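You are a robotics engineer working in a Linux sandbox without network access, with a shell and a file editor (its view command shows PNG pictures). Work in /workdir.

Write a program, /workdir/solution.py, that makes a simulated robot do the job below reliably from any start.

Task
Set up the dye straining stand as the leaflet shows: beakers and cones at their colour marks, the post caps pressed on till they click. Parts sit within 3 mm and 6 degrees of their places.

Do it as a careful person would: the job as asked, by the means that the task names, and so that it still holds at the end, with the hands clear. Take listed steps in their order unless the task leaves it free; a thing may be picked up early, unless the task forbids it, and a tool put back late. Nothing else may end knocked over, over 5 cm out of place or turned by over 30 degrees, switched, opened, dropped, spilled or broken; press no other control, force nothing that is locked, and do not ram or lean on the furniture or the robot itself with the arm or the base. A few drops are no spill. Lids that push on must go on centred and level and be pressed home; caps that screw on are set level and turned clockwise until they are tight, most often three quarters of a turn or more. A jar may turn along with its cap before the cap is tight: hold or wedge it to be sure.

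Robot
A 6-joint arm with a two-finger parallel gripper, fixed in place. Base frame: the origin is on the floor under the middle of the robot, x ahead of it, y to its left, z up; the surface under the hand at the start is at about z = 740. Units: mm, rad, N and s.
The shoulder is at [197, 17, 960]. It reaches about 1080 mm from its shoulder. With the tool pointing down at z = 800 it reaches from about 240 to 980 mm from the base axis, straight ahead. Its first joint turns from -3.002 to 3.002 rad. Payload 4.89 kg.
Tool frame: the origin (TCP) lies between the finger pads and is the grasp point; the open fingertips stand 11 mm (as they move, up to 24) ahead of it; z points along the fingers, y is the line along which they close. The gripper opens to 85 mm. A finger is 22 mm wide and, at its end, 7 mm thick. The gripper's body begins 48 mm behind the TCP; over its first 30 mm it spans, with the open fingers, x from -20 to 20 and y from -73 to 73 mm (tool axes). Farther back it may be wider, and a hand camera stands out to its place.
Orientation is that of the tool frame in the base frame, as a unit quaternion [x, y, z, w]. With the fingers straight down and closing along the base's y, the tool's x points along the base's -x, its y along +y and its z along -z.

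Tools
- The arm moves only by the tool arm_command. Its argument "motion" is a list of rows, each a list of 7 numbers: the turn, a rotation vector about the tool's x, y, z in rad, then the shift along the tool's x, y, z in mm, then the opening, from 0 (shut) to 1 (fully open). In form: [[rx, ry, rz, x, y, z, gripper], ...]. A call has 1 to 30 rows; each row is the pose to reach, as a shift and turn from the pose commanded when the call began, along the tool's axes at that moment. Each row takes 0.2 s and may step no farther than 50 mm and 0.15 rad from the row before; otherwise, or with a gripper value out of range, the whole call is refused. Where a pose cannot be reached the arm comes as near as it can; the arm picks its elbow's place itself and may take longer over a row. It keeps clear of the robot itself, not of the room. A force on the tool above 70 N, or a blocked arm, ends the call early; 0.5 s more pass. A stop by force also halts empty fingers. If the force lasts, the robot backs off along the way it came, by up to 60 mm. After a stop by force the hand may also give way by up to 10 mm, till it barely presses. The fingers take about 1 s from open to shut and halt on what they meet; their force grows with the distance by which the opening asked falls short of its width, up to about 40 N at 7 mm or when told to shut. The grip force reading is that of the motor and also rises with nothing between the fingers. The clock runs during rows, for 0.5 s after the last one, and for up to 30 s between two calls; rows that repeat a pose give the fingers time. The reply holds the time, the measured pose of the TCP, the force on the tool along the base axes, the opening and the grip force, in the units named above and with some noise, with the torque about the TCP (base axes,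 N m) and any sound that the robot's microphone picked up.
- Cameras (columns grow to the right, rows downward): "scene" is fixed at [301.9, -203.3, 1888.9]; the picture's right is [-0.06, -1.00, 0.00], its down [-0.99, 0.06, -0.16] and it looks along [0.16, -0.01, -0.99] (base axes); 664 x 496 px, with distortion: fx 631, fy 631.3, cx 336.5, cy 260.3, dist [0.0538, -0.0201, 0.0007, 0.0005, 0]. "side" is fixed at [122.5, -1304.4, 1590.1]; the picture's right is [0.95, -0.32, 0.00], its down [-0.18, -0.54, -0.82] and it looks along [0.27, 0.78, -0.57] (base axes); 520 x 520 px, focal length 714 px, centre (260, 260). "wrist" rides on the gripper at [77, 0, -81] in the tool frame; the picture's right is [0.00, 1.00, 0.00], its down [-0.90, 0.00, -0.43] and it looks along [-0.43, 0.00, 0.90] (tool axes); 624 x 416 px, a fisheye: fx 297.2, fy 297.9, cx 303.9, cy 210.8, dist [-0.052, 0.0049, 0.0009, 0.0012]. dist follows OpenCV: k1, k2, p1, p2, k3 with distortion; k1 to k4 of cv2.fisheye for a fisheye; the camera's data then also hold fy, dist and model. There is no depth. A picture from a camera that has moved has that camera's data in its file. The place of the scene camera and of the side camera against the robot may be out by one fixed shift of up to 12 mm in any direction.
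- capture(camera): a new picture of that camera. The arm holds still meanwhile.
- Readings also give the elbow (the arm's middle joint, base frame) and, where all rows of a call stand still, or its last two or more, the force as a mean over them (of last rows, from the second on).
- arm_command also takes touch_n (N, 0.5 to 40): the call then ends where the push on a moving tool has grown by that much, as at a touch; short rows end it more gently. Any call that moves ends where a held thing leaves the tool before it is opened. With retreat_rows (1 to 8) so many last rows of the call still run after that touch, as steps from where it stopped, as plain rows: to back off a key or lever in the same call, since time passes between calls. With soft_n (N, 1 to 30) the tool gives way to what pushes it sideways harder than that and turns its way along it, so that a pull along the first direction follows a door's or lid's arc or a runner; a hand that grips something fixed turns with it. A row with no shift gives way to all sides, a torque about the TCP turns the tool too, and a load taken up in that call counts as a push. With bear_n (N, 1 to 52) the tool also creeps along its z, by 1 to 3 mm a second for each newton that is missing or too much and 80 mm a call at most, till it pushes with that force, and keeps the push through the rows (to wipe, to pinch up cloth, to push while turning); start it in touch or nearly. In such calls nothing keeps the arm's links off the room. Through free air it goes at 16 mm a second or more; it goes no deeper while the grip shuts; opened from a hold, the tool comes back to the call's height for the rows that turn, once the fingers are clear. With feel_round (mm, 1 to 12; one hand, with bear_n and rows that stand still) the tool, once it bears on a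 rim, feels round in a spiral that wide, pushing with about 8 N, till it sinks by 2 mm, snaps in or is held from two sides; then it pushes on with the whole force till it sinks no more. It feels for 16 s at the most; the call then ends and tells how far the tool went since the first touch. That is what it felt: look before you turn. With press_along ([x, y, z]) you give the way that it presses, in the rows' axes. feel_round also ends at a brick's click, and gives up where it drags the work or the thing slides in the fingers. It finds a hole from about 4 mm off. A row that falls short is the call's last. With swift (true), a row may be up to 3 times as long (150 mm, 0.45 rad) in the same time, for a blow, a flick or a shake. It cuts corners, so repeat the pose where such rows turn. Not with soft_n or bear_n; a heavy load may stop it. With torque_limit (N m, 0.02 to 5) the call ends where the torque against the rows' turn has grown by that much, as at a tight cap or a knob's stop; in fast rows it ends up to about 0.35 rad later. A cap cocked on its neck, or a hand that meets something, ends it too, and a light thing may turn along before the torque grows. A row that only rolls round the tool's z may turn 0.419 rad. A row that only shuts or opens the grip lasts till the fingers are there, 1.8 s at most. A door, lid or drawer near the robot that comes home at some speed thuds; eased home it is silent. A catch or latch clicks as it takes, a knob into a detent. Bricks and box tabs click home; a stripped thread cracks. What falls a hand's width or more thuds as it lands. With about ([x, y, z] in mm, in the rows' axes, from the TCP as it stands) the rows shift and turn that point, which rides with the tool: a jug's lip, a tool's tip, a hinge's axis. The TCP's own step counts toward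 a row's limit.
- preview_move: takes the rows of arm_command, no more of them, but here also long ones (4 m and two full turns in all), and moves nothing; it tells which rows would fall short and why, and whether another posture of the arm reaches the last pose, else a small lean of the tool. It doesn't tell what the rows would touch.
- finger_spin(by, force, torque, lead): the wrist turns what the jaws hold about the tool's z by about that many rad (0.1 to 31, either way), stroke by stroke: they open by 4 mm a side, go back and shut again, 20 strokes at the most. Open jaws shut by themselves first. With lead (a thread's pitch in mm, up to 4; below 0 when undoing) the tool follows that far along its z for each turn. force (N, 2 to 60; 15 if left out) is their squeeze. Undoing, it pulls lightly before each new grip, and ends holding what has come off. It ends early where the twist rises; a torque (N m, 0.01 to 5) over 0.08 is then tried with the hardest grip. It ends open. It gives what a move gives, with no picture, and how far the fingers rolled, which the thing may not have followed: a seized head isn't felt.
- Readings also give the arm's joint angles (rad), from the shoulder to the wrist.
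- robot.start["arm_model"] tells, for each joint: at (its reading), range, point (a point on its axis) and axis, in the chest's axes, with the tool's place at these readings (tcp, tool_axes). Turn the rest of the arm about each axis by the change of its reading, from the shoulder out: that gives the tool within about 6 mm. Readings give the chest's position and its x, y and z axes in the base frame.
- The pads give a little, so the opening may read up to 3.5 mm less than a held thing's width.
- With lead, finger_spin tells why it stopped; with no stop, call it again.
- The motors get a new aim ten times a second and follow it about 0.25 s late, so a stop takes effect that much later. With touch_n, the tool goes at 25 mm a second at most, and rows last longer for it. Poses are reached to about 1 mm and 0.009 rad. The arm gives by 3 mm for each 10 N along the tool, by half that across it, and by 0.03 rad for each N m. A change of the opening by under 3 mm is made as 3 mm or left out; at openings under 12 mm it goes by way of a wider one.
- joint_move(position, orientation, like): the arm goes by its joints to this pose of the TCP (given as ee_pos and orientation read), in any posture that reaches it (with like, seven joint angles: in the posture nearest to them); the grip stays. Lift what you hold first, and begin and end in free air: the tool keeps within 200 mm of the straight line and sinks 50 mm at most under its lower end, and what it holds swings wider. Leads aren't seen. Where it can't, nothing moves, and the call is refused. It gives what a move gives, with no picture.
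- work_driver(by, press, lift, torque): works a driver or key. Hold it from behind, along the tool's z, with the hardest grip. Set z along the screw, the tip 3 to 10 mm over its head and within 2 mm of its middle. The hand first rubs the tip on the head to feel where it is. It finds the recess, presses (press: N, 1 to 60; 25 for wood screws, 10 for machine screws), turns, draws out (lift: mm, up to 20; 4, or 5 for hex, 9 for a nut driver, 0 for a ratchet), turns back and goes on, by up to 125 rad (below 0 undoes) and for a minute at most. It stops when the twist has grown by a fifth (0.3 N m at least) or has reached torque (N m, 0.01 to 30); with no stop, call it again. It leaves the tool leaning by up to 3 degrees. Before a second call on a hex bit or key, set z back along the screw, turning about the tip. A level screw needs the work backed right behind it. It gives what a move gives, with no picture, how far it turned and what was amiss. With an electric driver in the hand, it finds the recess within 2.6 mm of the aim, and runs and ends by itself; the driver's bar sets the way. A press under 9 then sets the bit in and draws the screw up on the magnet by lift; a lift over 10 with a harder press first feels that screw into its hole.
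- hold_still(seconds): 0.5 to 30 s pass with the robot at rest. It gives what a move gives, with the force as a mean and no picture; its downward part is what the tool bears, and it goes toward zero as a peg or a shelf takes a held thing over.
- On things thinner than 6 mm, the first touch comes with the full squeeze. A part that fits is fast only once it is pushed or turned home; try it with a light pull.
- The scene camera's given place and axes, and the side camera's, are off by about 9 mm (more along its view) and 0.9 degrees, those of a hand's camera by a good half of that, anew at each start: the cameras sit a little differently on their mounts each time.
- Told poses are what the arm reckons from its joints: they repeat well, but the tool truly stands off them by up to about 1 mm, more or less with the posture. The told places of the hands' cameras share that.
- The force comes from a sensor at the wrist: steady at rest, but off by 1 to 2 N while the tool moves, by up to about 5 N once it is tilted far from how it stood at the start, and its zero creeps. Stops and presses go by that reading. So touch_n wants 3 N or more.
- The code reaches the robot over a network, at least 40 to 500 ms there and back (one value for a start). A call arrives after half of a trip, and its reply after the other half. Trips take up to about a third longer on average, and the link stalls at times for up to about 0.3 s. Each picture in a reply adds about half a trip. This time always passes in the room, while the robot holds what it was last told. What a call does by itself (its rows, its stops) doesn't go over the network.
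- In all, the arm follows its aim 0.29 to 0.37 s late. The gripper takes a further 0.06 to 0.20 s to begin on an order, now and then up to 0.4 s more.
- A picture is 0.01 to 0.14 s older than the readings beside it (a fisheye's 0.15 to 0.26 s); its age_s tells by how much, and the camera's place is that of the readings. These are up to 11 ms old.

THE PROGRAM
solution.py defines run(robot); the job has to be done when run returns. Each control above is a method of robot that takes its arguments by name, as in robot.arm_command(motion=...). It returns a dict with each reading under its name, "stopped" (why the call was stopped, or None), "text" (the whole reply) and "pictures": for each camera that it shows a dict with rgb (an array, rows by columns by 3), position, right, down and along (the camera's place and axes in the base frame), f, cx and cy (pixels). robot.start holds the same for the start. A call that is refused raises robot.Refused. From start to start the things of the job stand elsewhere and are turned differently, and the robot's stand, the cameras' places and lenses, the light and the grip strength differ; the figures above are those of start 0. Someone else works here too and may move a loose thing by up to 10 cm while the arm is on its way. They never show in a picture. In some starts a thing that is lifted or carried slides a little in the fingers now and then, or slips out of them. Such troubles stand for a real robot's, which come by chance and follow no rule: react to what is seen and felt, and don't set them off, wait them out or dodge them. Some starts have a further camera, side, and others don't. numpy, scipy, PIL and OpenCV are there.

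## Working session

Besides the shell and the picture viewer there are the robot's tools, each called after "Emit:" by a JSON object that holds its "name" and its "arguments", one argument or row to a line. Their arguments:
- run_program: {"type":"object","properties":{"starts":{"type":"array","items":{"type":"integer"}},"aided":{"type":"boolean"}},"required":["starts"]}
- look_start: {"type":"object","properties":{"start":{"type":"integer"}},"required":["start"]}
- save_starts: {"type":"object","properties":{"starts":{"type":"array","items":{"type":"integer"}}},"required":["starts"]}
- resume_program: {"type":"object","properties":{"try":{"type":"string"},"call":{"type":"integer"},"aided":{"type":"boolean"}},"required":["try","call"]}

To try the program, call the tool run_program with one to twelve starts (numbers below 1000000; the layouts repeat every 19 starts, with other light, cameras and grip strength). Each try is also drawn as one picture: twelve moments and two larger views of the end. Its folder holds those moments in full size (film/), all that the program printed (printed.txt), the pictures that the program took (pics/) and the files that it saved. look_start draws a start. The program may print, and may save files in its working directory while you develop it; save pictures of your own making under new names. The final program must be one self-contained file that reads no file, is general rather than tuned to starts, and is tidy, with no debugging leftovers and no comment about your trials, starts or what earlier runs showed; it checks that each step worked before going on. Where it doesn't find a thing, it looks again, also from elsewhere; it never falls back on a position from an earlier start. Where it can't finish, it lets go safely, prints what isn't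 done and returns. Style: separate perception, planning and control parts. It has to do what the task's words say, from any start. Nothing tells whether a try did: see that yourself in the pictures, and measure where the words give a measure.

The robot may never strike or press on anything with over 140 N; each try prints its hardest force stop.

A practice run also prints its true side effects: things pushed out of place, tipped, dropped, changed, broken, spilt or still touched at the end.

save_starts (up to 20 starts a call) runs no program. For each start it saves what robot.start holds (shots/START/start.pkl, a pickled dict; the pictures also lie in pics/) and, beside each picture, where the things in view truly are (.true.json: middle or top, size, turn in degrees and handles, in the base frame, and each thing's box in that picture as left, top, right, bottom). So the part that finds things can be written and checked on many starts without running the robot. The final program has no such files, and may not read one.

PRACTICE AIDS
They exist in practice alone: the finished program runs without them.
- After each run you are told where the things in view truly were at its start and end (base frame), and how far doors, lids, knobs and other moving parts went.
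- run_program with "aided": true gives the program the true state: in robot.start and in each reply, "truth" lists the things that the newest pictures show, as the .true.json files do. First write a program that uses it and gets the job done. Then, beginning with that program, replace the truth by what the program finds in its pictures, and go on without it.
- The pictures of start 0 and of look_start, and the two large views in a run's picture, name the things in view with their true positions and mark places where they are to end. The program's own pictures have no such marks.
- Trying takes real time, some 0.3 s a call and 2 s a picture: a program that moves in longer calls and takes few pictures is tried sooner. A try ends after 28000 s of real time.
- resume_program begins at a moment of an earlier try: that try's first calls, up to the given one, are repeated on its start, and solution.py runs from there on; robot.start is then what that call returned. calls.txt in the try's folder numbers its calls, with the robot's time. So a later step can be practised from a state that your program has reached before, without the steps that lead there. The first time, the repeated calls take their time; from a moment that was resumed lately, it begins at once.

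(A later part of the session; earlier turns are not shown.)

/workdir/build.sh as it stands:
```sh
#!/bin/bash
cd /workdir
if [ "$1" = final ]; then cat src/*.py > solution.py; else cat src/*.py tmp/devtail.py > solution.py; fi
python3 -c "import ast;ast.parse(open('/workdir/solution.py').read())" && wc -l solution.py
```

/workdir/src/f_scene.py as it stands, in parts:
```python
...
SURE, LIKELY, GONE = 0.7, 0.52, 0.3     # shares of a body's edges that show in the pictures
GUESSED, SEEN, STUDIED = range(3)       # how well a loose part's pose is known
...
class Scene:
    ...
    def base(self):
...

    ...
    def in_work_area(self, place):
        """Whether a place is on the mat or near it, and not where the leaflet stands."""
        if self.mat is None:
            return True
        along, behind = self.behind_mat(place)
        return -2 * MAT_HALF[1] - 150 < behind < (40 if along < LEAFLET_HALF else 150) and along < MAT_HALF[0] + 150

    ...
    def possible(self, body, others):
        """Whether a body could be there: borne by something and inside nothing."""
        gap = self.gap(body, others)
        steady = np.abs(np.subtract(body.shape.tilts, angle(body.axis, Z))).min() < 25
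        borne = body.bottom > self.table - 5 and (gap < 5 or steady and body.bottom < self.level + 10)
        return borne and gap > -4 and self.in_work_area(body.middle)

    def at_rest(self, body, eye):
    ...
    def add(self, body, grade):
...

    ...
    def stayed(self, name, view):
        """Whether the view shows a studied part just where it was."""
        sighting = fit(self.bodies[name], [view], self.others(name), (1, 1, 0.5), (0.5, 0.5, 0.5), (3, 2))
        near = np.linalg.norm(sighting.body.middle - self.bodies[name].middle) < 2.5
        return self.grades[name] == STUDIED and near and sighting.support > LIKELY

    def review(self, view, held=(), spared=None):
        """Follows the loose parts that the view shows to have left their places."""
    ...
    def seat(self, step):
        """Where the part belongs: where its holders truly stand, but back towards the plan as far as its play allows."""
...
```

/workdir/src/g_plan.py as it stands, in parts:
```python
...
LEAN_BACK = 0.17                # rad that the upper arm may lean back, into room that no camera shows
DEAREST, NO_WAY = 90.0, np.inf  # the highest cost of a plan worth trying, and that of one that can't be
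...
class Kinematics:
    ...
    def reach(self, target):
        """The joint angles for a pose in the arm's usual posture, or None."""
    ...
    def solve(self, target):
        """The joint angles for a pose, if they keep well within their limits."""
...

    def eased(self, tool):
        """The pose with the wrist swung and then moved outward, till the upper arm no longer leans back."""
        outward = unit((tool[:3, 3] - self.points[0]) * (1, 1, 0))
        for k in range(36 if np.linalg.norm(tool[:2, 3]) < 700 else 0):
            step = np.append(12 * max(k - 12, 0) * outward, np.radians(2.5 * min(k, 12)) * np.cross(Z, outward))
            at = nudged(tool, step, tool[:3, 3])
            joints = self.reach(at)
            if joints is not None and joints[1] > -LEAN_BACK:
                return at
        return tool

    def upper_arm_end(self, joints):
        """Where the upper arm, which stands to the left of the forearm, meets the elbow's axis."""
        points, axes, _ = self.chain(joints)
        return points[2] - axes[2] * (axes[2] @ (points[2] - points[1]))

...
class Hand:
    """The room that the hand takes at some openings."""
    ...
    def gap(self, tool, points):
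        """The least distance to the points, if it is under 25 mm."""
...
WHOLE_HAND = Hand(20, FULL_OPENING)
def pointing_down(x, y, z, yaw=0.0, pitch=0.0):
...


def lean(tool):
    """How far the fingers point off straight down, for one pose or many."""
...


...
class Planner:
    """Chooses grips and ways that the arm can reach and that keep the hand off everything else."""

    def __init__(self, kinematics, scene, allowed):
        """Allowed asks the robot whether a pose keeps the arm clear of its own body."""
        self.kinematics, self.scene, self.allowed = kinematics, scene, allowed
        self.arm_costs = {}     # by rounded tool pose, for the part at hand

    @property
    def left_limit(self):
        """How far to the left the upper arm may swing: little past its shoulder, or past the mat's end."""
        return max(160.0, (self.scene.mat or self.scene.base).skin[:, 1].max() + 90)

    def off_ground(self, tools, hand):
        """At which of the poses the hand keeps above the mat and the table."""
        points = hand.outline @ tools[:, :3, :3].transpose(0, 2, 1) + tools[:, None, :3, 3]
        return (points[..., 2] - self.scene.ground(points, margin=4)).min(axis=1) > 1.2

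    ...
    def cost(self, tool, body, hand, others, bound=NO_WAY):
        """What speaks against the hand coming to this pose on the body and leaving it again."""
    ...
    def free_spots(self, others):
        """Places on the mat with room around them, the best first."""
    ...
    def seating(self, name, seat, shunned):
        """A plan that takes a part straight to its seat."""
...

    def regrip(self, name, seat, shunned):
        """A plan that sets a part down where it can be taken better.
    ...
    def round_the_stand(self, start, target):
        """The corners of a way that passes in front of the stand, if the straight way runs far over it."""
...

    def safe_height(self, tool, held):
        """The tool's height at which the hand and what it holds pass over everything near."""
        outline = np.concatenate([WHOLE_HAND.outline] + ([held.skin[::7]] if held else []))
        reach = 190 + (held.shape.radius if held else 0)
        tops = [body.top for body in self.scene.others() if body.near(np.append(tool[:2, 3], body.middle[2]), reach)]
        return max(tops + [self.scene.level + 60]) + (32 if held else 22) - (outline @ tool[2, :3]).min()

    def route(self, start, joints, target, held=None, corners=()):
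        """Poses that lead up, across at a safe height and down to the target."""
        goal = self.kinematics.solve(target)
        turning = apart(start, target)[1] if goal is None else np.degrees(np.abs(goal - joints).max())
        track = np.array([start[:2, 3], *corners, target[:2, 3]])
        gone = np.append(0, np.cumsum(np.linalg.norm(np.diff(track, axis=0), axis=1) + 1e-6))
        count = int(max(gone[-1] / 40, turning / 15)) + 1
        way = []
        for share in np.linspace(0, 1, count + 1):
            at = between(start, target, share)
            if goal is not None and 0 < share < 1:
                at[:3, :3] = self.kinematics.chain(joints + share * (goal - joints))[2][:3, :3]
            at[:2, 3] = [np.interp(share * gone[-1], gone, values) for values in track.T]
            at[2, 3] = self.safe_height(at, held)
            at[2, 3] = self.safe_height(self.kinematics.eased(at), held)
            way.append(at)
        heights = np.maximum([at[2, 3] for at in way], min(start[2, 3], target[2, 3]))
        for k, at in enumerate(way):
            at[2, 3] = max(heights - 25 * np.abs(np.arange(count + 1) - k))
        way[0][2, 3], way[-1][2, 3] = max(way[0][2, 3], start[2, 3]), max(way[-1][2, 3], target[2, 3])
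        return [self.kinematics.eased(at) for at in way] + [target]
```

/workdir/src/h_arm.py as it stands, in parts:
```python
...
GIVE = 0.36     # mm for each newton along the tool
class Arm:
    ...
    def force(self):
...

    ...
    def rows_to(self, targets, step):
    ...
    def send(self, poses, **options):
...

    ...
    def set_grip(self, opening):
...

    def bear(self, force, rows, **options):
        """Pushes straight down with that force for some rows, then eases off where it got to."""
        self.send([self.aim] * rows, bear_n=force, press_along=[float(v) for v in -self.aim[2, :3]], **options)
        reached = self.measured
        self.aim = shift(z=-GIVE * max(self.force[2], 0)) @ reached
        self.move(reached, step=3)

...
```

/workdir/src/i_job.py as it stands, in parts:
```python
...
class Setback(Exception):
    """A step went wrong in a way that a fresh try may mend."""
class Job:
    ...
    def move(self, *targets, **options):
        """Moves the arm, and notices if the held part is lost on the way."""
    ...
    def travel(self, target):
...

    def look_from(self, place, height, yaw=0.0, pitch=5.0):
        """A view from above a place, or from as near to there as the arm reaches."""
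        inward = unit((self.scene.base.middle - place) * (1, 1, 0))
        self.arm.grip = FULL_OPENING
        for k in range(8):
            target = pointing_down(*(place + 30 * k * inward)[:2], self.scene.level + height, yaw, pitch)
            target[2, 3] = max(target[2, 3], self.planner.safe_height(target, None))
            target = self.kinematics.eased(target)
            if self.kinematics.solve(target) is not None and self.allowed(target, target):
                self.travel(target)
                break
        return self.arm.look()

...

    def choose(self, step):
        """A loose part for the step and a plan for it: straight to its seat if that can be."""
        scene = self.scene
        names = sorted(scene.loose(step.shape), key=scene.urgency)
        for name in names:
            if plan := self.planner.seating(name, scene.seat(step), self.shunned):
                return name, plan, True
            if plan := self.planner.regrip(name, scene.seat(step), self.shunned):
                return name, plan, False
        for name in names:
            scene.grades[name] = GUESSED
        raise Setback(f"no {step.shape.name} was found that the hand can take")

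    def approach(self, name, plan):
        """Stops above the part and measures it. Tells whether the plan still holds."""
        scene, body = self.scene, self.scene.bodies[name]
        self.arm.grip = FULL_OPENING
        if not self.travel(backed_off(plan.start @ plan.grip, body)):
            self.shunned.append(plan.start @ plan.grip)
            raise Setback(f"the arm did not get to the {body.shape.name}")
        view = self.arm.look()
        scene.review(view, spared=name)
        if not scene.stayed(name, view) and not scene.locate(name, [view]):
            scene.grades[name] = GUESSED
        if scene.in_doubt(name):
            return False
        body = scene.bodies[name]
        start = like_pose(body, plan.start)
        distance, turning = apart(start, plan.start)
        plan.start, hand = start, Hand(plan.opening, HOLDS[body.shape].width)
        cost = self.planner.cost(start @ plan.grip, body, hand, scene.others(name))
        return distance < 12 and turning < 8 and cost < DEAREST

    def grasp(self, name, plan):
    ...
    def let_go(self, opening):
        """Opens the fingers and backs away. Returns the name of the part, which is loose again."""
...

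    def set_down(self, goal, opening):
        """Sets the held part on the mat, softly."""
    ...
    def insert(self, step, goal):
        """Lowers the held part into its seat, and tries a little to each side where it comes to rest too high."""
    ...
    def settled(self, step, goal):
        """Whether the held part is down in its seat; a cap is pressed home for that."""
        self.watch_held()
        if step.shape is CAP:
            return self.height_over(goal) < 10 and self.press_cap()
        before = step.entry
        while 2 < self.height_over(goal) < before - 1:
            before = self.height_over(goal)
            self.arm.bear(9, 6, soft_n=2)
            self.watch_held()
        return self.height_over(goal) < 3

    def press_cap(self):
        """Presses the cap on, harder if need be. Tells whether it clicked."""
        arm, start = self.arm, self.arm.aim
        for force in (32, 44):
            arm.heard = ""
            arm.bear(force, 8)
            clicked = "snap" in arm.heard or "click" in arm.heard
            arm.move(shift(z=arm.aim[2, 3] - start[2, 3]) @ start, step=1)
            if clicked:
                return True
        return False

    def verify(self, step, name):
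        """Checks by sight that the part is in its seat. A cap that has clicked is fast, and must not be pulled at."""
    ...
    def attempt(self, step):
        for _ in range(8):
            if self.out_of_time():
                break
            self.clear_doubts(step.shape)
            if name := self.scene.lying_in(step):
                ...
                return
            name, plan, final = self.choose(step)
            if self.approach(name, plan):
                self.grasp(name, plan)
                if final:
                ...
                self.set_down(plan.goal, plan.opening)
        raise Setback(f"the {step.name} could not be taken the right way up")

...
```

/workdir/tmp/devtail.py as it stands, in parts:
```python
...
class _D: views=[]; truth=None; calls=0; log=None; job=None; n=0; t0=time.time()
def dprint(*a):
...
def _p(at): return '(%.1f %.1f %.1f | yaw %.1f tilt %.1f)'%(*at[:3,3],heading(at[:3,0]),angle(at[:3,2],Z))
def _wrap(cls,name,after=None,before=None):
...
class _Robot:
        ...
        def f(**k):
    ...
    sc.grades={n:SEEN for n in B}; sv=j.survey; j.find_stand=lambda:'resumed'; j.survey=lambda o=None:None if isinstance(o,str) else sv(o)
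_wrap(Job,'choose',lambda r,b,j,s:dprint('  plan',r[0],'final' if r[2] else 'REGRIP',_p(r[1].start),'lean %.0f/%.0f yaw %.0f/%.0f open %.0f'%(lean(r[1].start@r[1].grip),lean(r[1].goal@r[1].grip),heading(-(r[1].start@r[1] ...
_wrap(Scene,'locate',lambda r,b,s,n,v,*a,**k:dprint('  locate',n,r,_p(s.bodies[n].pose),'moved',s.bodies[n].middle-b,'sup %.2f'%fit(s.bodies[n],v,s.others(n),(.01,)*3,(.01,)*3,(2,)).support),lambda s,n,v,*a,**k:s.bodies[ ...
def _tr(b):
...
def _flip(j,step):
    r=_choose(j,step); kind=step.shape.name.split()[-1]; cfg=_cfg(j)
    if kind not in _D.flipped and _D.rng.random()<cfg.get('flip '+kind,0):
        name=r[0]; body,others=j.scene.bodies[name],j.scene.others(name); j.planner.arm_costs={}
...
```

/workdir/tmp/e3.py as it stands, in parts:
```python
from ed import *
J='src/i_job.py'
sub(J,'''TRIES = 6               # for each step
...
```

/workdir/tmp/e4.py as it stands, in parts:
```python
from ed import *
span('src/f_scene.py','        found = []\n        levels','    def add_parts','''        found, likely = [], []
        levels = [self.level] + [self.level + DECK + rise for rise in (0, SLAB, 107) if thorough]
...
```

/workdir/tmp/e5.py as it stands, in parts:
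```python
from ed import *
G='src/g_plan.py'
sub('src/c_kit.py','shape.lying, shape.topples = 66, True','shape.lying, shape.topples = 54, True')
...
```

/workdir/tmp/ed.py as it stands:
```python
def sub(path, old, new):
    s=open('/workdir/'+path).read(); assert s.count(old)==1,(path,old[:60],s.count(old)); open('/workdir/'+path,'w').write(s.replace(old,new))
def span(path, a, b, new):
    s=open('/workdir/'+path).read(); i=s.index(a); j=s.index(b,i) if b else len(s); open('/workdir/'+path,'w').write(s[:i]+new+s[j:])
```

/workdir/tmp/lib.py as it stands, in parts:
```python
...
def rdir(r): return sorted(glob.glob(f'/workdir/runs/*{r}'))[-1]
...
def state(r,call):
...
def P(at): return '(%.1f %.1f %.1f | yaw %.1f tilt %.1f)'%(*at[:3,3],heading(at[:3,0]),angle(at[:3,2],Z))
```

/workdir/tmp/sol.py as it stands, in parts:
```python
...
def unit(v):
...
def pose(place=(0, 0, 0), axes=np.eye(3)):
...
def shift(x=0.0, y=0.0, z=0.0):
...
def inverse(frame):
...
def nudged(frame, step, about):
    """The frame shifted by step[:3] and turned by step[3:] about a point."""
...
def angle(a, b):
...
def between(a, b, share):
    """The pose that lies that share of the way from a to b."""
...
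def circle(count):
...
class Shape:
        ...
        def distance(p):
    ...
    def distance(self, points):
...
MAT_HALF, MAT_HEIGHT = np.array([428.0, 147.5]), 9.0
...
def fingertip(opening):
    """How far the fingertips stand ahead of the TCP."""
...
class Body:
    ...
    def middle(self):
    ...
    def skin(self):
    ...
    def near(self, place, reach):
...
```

View /workdir/tmp/a.png

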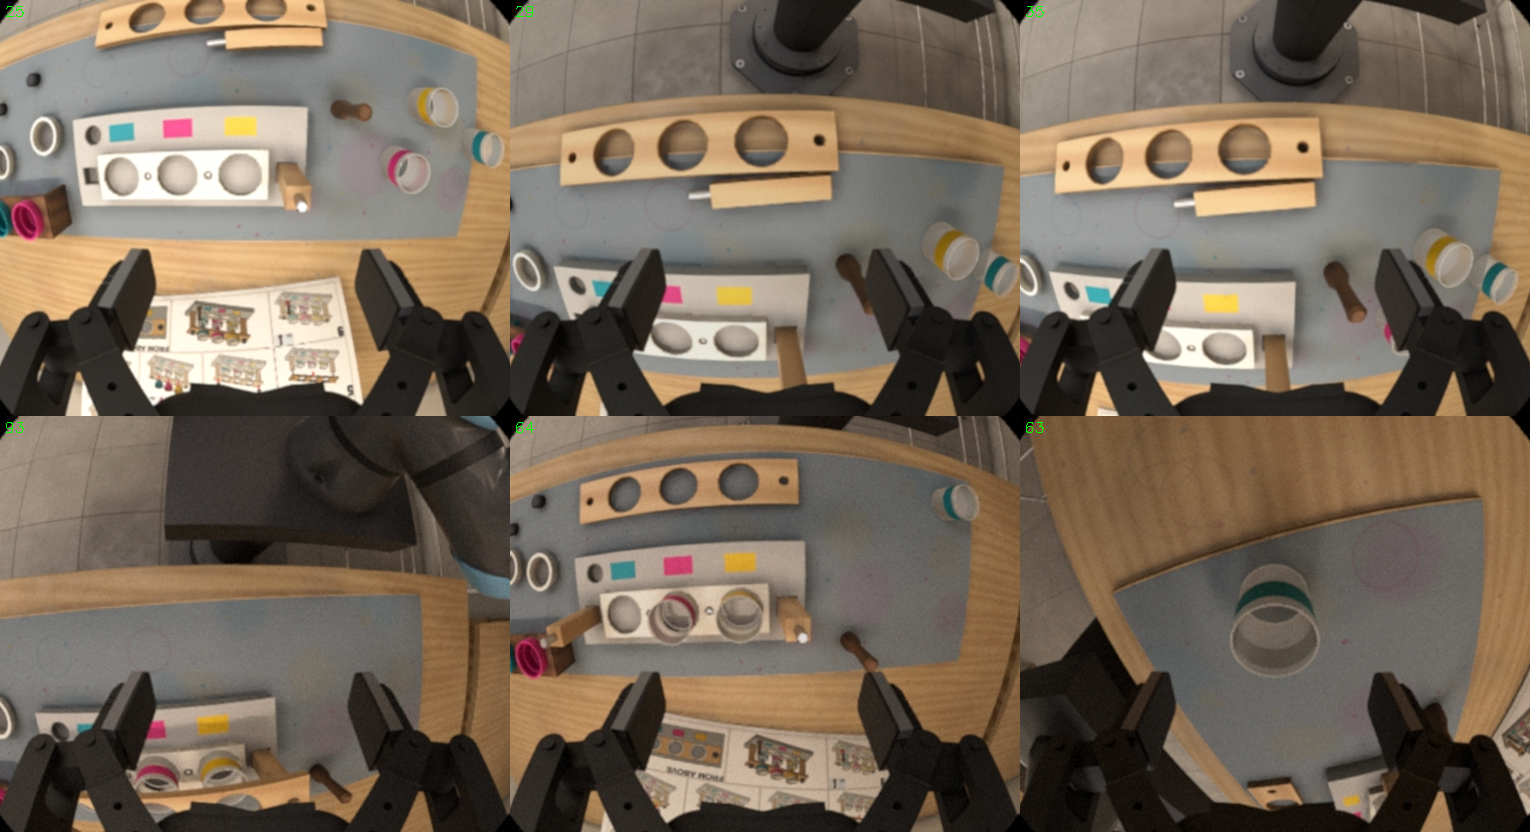

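```bash
cd /workdir/tmp; grep -n -A9 "REGRIP (519.8 224.5" ../runs/016_start5/dev.txt | cut -c1-170 | head -14; grep -h "stayed" ../runs/016*/dev.txt | sort | uniq -c | sort -k5 | head -24 | awk '{print $1,$3,$5}' | tr '\n' ';'
```

```text
567:  plan loose sieve 0 REGRIP (519.8 224.5 769.3 | yaw 150.0 tilt 180.0) lean 48/72 yaw -30/60 open 70
568-   look 130 t=862 aim-view [ 0.89 -0.13 -1.3 ] 0.37
569-  stayed False sup 0.48
570-  locate loose sieve 0 True (523.2 222.5 768.1 | yaw -54.1 tilt 176.6) moved [ 3.95 -2.33 -1.18] sup 0.62
571-   look 131 t=867 aim-view [-0.99 -0.2   0.31] 0.42
572-   look 132 t=872 aim-view [-0.27  0.07  0.35] 0.29
573-   look 133 t=876 aim-view [ 0.35 -0.9  -0.45] 0.21
574-  study loose sieve 0 True (519.7 224.5 769.3 | yaw -83.0 tilt 180.0) moved [-4.05  2.31  1.16] sup 0.78 TRUE mesh sieve err [-1.28  0.5  -0.22] tilt 180
575-    misfit [ 488.4  -136.59  179.82]
576-  plan loose sieve 0 REGRIP (519.7 224.5 769.3 | yaw 150.0 tilt 180.0) lean 48/72 yaw -30/60 open 70
--
585:  plan loose sieve 0 REGRIP (519.8 224.5 769.3 | yaw 150.0 tilt 180.0) lean 48/72 yaw -30/60 open 70
586-   look 138 t=925 aim-view [0.24 0.67 0.28] 0.32
587-  stayed False sup 0.49
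1 False 0.47;1 False 0.48;1 False 0.49;1 False 0.50;1 False 0.51;3 True 0.53;1 True 0.54;2 True 0.57;1 True 0.60;1 True 0.61;2 True 0.66;2 True 0.68;1 True 0.74;3 True 0.75;2 True 0.76;1 True 0.77;5 True 0.78;3 True 0.79;2 True 0.80;1 True 0.81;6 True 0.82;2 True 0.83;2 True 0.87;1 True 0.88;
```

```bash
cd /workdir/tmp; cat > e6.py <<'E'
from ed import *
G='src/g_plan.py'; J='src/i_job.py'; F='src/f_scene.py'; A='src/h_arm.py'
sub(F,'near and sighting.support > LIKELY\n\n    def review','near and sighting.support > 0.4\n\n    def review')
sub(F,'''        return borne and gap > -4 and self.in_work_area(body.middle)
''','''        distinct = all(np.linalg.norm(body.middle - other.middle) > 9 for other in others)
        return borne and distinct and gap > -4 and self.in_work_area(body.middle)
''')
sub(F,'-2 * MAT_HALF[1] - 150 < behind','-2 * MAT_HALF[1] - 110 < behind')
span(G,'    def eased(self','    def upper_arm_end','''    def eased(self, tool):
        """The pose with the wrist swung, and then moved, till the arm neither leans back nor is stretched out."""
        offset = (tool[:3, 3] - self.points[0]) * (1, 1, 0)
        way = unit(offset) * (1 if np.linalg.norm(offset) < 650 else -1)
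        for k in range(36):
            step = np.append(12 * max(k - 12, 0) * way, np.radians(2.5 * min(k, 12)) * np.cross(Z, way))
            at = nudged(tool, step, tool[:3, 3])
            joints = self.reach(at)
            if joints is not None and joints[1] > -LEAN_BACK and joints[2] > 0.25:
                return at
        return tool

''')
span(G,'    def safe_height','    def route','''    def safe_height(self, tool, held):
        """The tool's height at which the hand and what it holds pass over everything near.

        A part is carried low, where a fall does least harm. Loose things get a wide berth, as they may be moved.
        """
        scene, low = self.scene, held and lean(tool) < 15
        outline = np.concatenate([WHOLE_HAND.outline] + ([held.skin[::7]] if held else [])) @ tool[:3, :3].T
        floors, loose = np.full(len(outline), scene.level + (25 if low else 60)), scene.loose()
        for name, body in scene.bodies.items():
            if body.near(np.append(tool[:2, 3], body.middle[2]), 190 + (held.shape.radius if held else 0)):
                below = [(outline + tool[:3, 3]) * (1, 1, 0) + z * Z for z in (body.middle[2], body.top - 3)]
                over = body.distance(below).min(axis=0) < (135 if name in loose else 45) if low else slice(None)
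                floors[over] = np.maximum(floors[over], body.top)
        return (floors - outline[:, 2]).max() + (32 if held else 22)

''')
sub(G,'''            at[2, 3] = max(heights - 25 * np.abs(np.arange(count + 1) - k))
''','''            at[2, 3] = max(heights - 50 * np.maximum(np.abs(np.arange(count + 1) - k) - 0.75, 0))
''')
sub(G,'''    @property
    def front(self):''','''    def stroke(self, name):
        """The tool's poses at both ends of a stroke with which the shut fingertips draw a low part into the open."""
        scene, body, others = self.scene, self.scene.bodies[name], self.scene.others(name)
        if angle(body.axis, Z) < 30 and body.shape.height > 25:
            return None
        crest = body.skin[body.skin[:, 2] > body.top - 2]
        touch = crest[np.linalg.norm(crest - body.middle, axis=1).argmin()] + fingertip(0) * Z
        towards = unit((self.free_spots(others) + [scene.base.middle])[0] - body.middle)

        def merit(way):
            gaps = [min(scene.gap(body.at(pose(share * way) @ body.pose), others), 20) for share in (0.3, 1)]
            return sum(gaps) + 0.15 * way @ towards

        way, hand = max(28 * circle(24), key=merit), Hand(0)
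        strokes = [[pointing_down(*at, yaw) for at in (touch, touch + way)] for yaw in range(-180, 180, 15)]
        costs = [sum(self.cost(shift(z=2) @ tool, body, hand, others) for tool in ends) for ends in strokes]
        return strokes[np.argmin(costs)] if min(costs) < 2 * DEAREST else None

    @property
    def front(self):''')
span(A,'    def bear(self','    def look','''    def bear(self, force, poses, **options):
        """Pushes straight down with that force through the poses, then eases off where it got to."""
        self.send(poses, bear_n=force, press_along=[float(v) for v in -self.aim[2, :3]], **options)
        reached = self.measured
        self.aim = shift(z=-GIVE * max(self.force[2], 0)) @ reached
        self.move(reached, step=3)

''')
sub(J,'self.arm.bear(9, 6, soft_n=2)','self.arm.bear(9, [self.arm.aim] * 6, soft_n=2)')
sub(J,'arm.bear(force, 8)','arm.bear(force, [arm.aim] * 8)')
span(J,'    def choose(self','    def approach','''    def choose(self, step):
        """A loose part for the step, a plan for it, and whether that leads straight to its seat. Or None."""
        scene = self.scene
        for name in sorted(scene.loose(step.shape), key=scene.urgency):
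            if plan := self.planner.seating(name, scene.seat(step), self.shunned):
                return name, plan, True
            if plan := self.planner.regrip(name, scene.seat(step), self.shunned):
                return name, plan, False
        return None

    def draw_clear(self, shape):
        """Draws a part that the fingers can't get round away from its neighbours, with a fingertip on top of it."""
        arm = self.arm
        for name in self.scene.loose(shape):
            self.scene.grades[name] = GUESSED
            if ends := self.planner.stroke(name):
                start, end = ends
                arm.set_grip(0)
                if self.travel(shift(z=40) @ start) and not arm.move(shift(z=-6) @ start, step=3, touch_n=3):
                    arm.bear(4, arm.rows_to([shift(z=arm.aim[2, 3] - end[2, 3]) @ end], step=2.5))
                arm.move(shift(z=40) @ arm.aim, step=8)
                return
        raise Setback(f"no {shape.name} was found that the hand can take")

''')
span(J,'            name, plan, final = self.choose(step)\n','        raise Setback(f"the {step.name} could not be taken','''            choice = self.choose(step)
            if choice is None:
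                self.draw_clear(step.shape)
                continue
            name, plan, final = choice
            if self.approach(name, plan):
                self.grasp(name, plan)
                if final:
                    self.insert(step, plan.goal)
                    self.verify(step, self.let_go(plan.opening))
                    return
                self.set_down(plan.goal, plan.opening)
''')
sub('tmp/devtail.py',"lambda r,b,j,s:dprint('  plan'","lambda r,b,j,s:r and dprint('  plan'")
sub('tmp/devtail.py',"    if kind not in _D.flipped and","    if r and kind not in _D.flipped and")
sub('tmp/devtail.py',"_wrap(Scene,'locate'","_wrap(Planner,'stroke',lambda r,b,p,n:dprint('  STROKE',n,r and (_p(r[0]),r[1][:3,3]-r[0][:3,3])))\n_wrap(Scene,'locate'")
E
python3 e6.py; cat > t31.py <<'E'
from lib import *
import os
sc,pl,steps,d=state('016_start10',177)
t=time.time(); r=pl.stroke('loose post 0'); print(P(r[0]),r[1][:3,3]-r[0][:3,3],time.time()-t)
for R in ('016_start14','016_start12'):
  calls=sorted(int(f[5:-4]) for f in os.listdir(rdir(R)) if f.startswith('state'))
  done=set()
  for c in calls:
    sc,pl,steps,d=state(R,c)
    st=[s for n,s in steps.items() if n not in sc.seated][0]
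    if st.name in done: continue
    done.add(st.name)
    n=sorted(sc.loose(st.shape),key=sc.urgency)[0]; p=pl.seating(n,sc.seat(st),[])
    if not p: continue
    body=sc.bodies.pop(n); held=body.at(inverse(p.grip))
    a=shift(z=60)@p.start@p.grip; b=shift(z=st.entry+45)@p.goal@p.grip
    t=time.time(); way=pl.route(a,pl.kinematics.solve(a),b,held,pl.round_the_stand(a,b))
    print(st.name[:12],'%.1fs'%(time.time()-t),[int(held.at(w@held.pose).bottom-sc.level) for w in way],'maxlean %.0f'%max(lean(w) for w in way),'gap %.0f'%min(WHOLE_HAND.gap(between(u,w,s),np.concatenate([o.skin for o in sc.others()])) for u,w in zip(way,way[1:]) for s in (0,.5)))
E
python3 t31.py
```

```text
(389.6 -141.1 795.0 | yaw 135.0 tilt 180.0) [25.87 10.72  0.  ] 0.4351077079772949
well plate 0.1s [161, 161, 161, 164, 161, 165, 170, 161, 165, 165, 165, 165, 168, 77] maxlean 51 gap 25
first post 0.0s [165, 165, 164, 151, 122, 122, 66] maxlean 8 gap 25
yellow beake 0.1s [170, 170, 171, 158, 170, 170, 171, 171, 78] maxlean 23 gap 25
pink beaker 0.2s [171, 171, 170, 171, 170, 170, 157, 108, 64, 99, 111, 111, 78] maxlean 30 gap 25
teal beaker 0.2s [110, 159, 171, 172, 170, 170, 171, 172, 172, 159, 110, 64, 109, 159, 171, 171, 78] maxlean 32 gap 25
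bridge 0.1s [97, 148, 171, 171, 185, 185] maxlean 8 gap 25
first cap 0.1s [60, 60, 60, 60, 97, 109, 110, 159, 171, 172, 172, 171, 172, 185, 185] maxlean 28 gap 25
well plate 0.1s [155, 155, 155, 155, 155, 142, 126, 123, 123, 123, 111, 123, 124, 124, 77] maxlean 0 gap 25
first post 0.0s [166, 166, 165, 153, 123, 123, 66] maxlean 0 gap 25
second post 0.1s [91, 111, 124, 124, 124, 124, 123, 119, 106, 77, 64, 64, 64, 64, 64, 94, 106, 107, 107, 66] maxlean 0 gap 25
yellow beake 0.1s [124, 124, 123, 159, 171, 171, 171, 171, 78] maxlean 0 gap 25
pink beaker 0.1s [124, 124, 123, 123, 123, 123, 111, 71, 64, 64, 99, 111, 111, 78] maxlean 0 gap 25
teal beaker 0.1s [55, 55, 60, 109, 121, 121, 121, 121, 121, 108, 65, 65, 65, 65, 108, 158, 172, 172, 79] maxlean 12 gap 25
bridge 0.0s [111, 159, 171, 171, 185, 185] maxlean 0 gap 25
first cap 0.1s [60, 60, 60, 60, 94, 107, 107, 107, 132, 148, 161, 171, 185, 185] maxlean 0 gap 25
second cap 0.0s [94, 135, 156, 169, 172, 185, 185] maxlean 0 gap 25
yellow cone 0.1s [171, 179, 179, 179, 179, 179, 179, 179, 179, 179, 179, 179, 179, 179, 179, 179, 179, 146] maxlean 20 gap 25
pink cone 0.1s [106, 106, 115, 115, 102, 89, 89, 89, 76, 99, 149, 161, 161, 172, 146] maxlean 0 gap 25
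teal cone 0.1s [89, 95, 145, 167, 179, 179, 179, 146] maxlean 6 gap 25
sieve for th 0.1s [157, 145, 101, 65, 65, 65, 65, 65, 116, 166, 178, 179, 191, 191] maxlean 6 gap 25
sieve for th 0.1s [69, 90, 102, 120, 132, 132, 132, 121, 166, 178, 189, 191, 191] maxlean 0 gap 25
sieve for th 0.1s [59, 59, 61, 78, 128, 167, 179, 179, 179, 191, 191] maxlean 0 gap 25
pestle 0.1s [161, 165, 155, 142, 92, 65, 64, 64, 67, 65, 65, 76, 127, 177, 189, 67] maxlean 6 gap 25
```

```bash
cd /workdir/tmp; python3 - <<'E'
from ed import *
sub('src/g_plan.py','held and lean(tool) < 15','held and lean(tool) < 25')
E
python3 t31.py | head -9; cd ..; mv drops.txt drops.off; ./build.sh; echo /workdir/runs/016_start10/state177.pkl > resume.txt; sed -n 175,179p runs/016_start10/calls.txt | cut -c1-150
```

```text
(389.6 -141.1 795.0 | yaw 135.0 tilt 180.0) [25.87 10.72  0.  ] 0.4701805114746094
well plate 0.2s [161, 161, 161, 161, 161, 156, 152, 91, 97, 150, 165, 165, 168, 77] maxlean 51 gap 25
first post 0.0s [165, 165, 164, 151, 122, 122, 66] maxlean 8 gap 25
yellow beake 0.1s [123, 123, 124, 158, 170, 170, 171, 171, 78] maxlean 18 gap 25
pink beaker 0.2s [123, 158, 170, 171, 158, 108, 73, 64, 64, 99, 111, 111, 78] maxlean 30 gap 25
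teal beaker 0.2s [65, 109, 159, 172, 170, 170, 171, 159, 108, 92, 64, 64, 109, 159, 171, 171, 78] maxlean 32 gap 25
bridge 0.1s [97, 148, 171, 171, 185, 185] maxlean 8 gap 25
first cap 0.1s [60, 60, 60, 60, 97, 109, 109, 112, 120, 141, 154, 163, 172, 185, 185] maxlean 26 gap 25
well plate 0.1s [155, 155, 155, 155, 155, 142, 126, 123, 123, 123, 111, 123, 124, 124, 77] maxlean 0 gap 25
2342 solution.py
175 374.2 s preview_move
176 376.4 s arm_command
177 376.8 s capture
178 377.0 s preview_move
179 379.6 s arm_command
```

Emit:
{"name": "resume_program", "arguments": {
  "try": "016_start10",
  "call": 177,
  "aided": true
}}

```text
start 10: the program ran to its end; ended at 1149 s after 496 calls; force stops 0; side effects: none; picture: runs/017_start10/film.png
truly, at the start (base frame, mm): stand base middle [530.0, -240.0, 765.0], turned -90.0 degrees; well plate middle [358.0, 82.0, 755.0], turned 94.0 degrees; bridge middle [345.0, -211.0, 754.0], turned -89.0 degrees; square post middle [600.0, 140.0, 816.0], turned -90.0 degrees; square post middle [600.0, 60.0, 816.0], turned -90.0 degrees; yellow beaker middle [450.0, 75.0, 778.0], turned -46.0 degrees; yellow filter cone middle [595.0, -619.0, 789.0], turned -90.0 degrees; mesh sieve middle [485.0, -452.0, 759.0], turned -90.0 degrees; pink beaker middle [535.0, 38.0, 778.0], turned 65.0 degrees; pink filter cone middle [595.0, -471.0, 789.0], turned -90.0 degrees; mesh sieve middle [514.0, -571.0, 759.0], turned 17.0 degrees; teal beaker middle [492.0, 180.0, 778.0], turned 66.0 degrees; teal filter cone middle [595.0, -545.0, 789.0], turned -90.0 degrees; mesh sieve middle [397.0, -628.0, 759.0], turned 105.0 degrees; pestle middle [470.0, -46.0, 795.0], turned 25.0 degrees; post cap middle [395.0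, -480.0, 758.0], turned -90.0 degrees
truly, at the end (base frame, mm): stand base middle [530.0, -240.0, 765.0], turned -90.0 degrees; well plate middle [548.0, -240.0, 777.0], turned -90.0 degrees; bridge middle [548.0, -240.0, 872.0], turned 90.0 degrees; square post middle [548.0, -368.0, 822.0], turned -91.0 degrees; square post middle [548.0, -111.0, 822.0], turned -90.0 degrees; yellow beaker middle [548.0, -167.0, 800.0], turned -91.0 degrees; yellow filter cone middle [549.0, -166.0, 860.0], turned -76.0 degrees; mesh sieve middle [549.0, -166.0, 895.0], turned -60.0 degrees; pink beaker middle [548.0, -240.0, 800.0], turned 35.0 degrees; pink filter cone middle [549.0, -240.0, 860.0], turned -90.0 degrees; mesh sieve middle [548.0, -240.0, 895.0], turned -13.0 degrees; teal beaker middle [549.0, -314.0, 800.0], turned 6.0 degrees; teal filter cone middle [549.0, -314.0, 860.0], turned -75.0 degrees; mesh sieve middle [549.0, -314.0, 895.0], turned 135.0 degrees; pestle middle [494.0, -358.0, 801.0], turned 54.0 degrees; post cap middle [548.0, -111.0, 887.0], turned -60.0 degrees
The stand is set up.
```

```bash
cd /workdir; head -34 runs/017_start10/dev.txt | grep -v "look\|misfit" | cut -c1-200; grep "STEP\|study\|plan\|STROKE" runs/017_start10/dev.txt | sed -n 1,16p | cut -c1-160
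```

```text
STEP second post t=376 real=341 call=0
  study loose post 0 True (383.5 -73.6 760.0 | yaw 4.1 tilt 90.0) moved [ 0.11 -0.13 -0.01] sup 0.74 TRUE square post err [ 1.36 -0.42  0.02] tilt 90
  STROKE loose post 0 ('(389.7 -141.2 795.0 | yaw 135.0 tilt 180.0)', array([25.87, 10.72,  0.  ]))
   send 16 {'touch_n': 3} NOT short [ 0.04  0.35 -4.76] F [-0.1  0.4  1.2] op 0.0 stopped in row 16: TOUCH
   send 12 {'bear_n': 4} ok short [0.31 0.07 0.  ] F [-1.2 -0.3  3.4] op 0.0 
  locate loose post 0 True (409.5 -62.4 761.2 | yaw 4.4 tilt 90.0) moved [26.26 11.17  1.22] sup 0.79
  study loose post 0 True (408.9 -62.8 760.4 | yaw 4.5 tilt 90.0) moved [-0.47 -0.37 -0.87] sup 0.76 TRUE square post err [ 1.15 -0.61  0.36] tilt 90
  plan loose post 0 REGRIP (408.9 -62.8 760.4 | yaw 4.5 tilt 90.0) lean 42/48 yaw -80/-0 open 36
  stayed True sup 0.64
   send 15 {'touch_n': 4} ok short [-0.32 -0.22 -0.64] F [-1.4  0.3  0.8] op 36.0 
    held sup 0.78 n 87 d [-0.73 -0.03 -0.  ] rot [ 0.09 -0.   -0.13] FRESH
    TRUE square post in tool [ 9.06  0.08 30.87] err [-1.67 -0.1  -0.87] tilt 90 est 89.9
  grasped op 22.0 of 22 gf 34.8
    STEADINESS 0.49
    held sup 0.86 n 86 d [-0.36  0.18  0.  ] rot [ 0.15 -0.   -0.05] 
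    TRUE square post in tool [ 7.82  1.53 29.66] err [-0.79 -1.38  0.34] tilt 0 est 0.2
   send 6 {'touch_n': 5} ok short [-0.52  0.4   0.29] F [-0.7  1.2  0.3] op 22.0 
   send 13 {'touch_n': 3} NOT short [-0.32  0.4  -4.51] F [-0.9  0.8  1.9] op 22.0 stopped in row 11: TOUCH
  locate loose post 0 True (600.6 139.6 748.3 | yaw -0.5 tilt 0.0) moved [-0.3   0.41 -0.51] sup 0.74
STEP second post t=376 real=341 call=0
  study loose post 0 True (383.5 -73.6 760.0 | yaw 4.1 tilt 90.0) moved [ 0.11 -0.13 -0.01] sup 0.74 TRUE square post err [ 1.36 -0.42  0.02] tilt 90
  STROKE loose post 0 ('(389.7 -141.2 795.0 | yaw 135.0 tilt 180.0)', array([25.87, 10.72,  0.  ]))
  study loose post 0 True (408.9 -62.8 760.4 | yaw 4.5 tilt 90.0) moved [-0.47 -0.37 -0.87] sup 0.76 TRUE square post err [ 1.15 -0.61  0.36] tilt 90
  plan loose post 0 REGRIP (408.9 -62.8 760.4 | yaw 4.5 tilt 90.0) lean 42/48 yaw -80/-0 open 36
  study loose post 0 True (600.7 139.5 748.2 | yaw -0.5 tilt 0.0) moved [ 0.07 -0.1  -0.04] sup 0.78 TRUE square post err [-0.31 -0.48 -0.77] tilt 0
  plan loose post 0 final (600.7 139.5 748.2 | yaw -0.5 tilt 0.0) lean 0/0 yaw -1/-90 open 36
STEP yellow beaker t=617 real=759 call=154
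  plan loose yellow beaker 0 final (450.0 74.1 748.2 | yaw -15.0 tilt 0.0) lean 0/0 yaw -15/-60 open 62
STEP pink beaker t=653 real=815 call=195
  plan loose pink beaker 0 final (534.8 37.1 748.2 | yaw -15.0 tilt 0.0) lean 0/0 yaw -15/-45 open 62
STEP teal beaker t=688 real=866 call=215
  plan loose teal beaker 0 final (492.0 179.0 748.3 | yaw -0.0 tilt 0.0) lean 0/0 yaw -0/-60 open 62
STEP bridge t=726 real=919 call=236
  study loose bridge 0 True (345.9 -211.9 746.9 | yaw 91.3 tilt 14.4) moved [-0.62 -0.2  -0.53] sup 0.95 TRUE bridge err [ 0.42 -0.87 -1.34] tilt 14
  plan loose bridge 0 final (345.9 -211.9 746.9 | yaw 91.3 tilt 14.4) lean 14/0 yaw 91/-90 open 72
```

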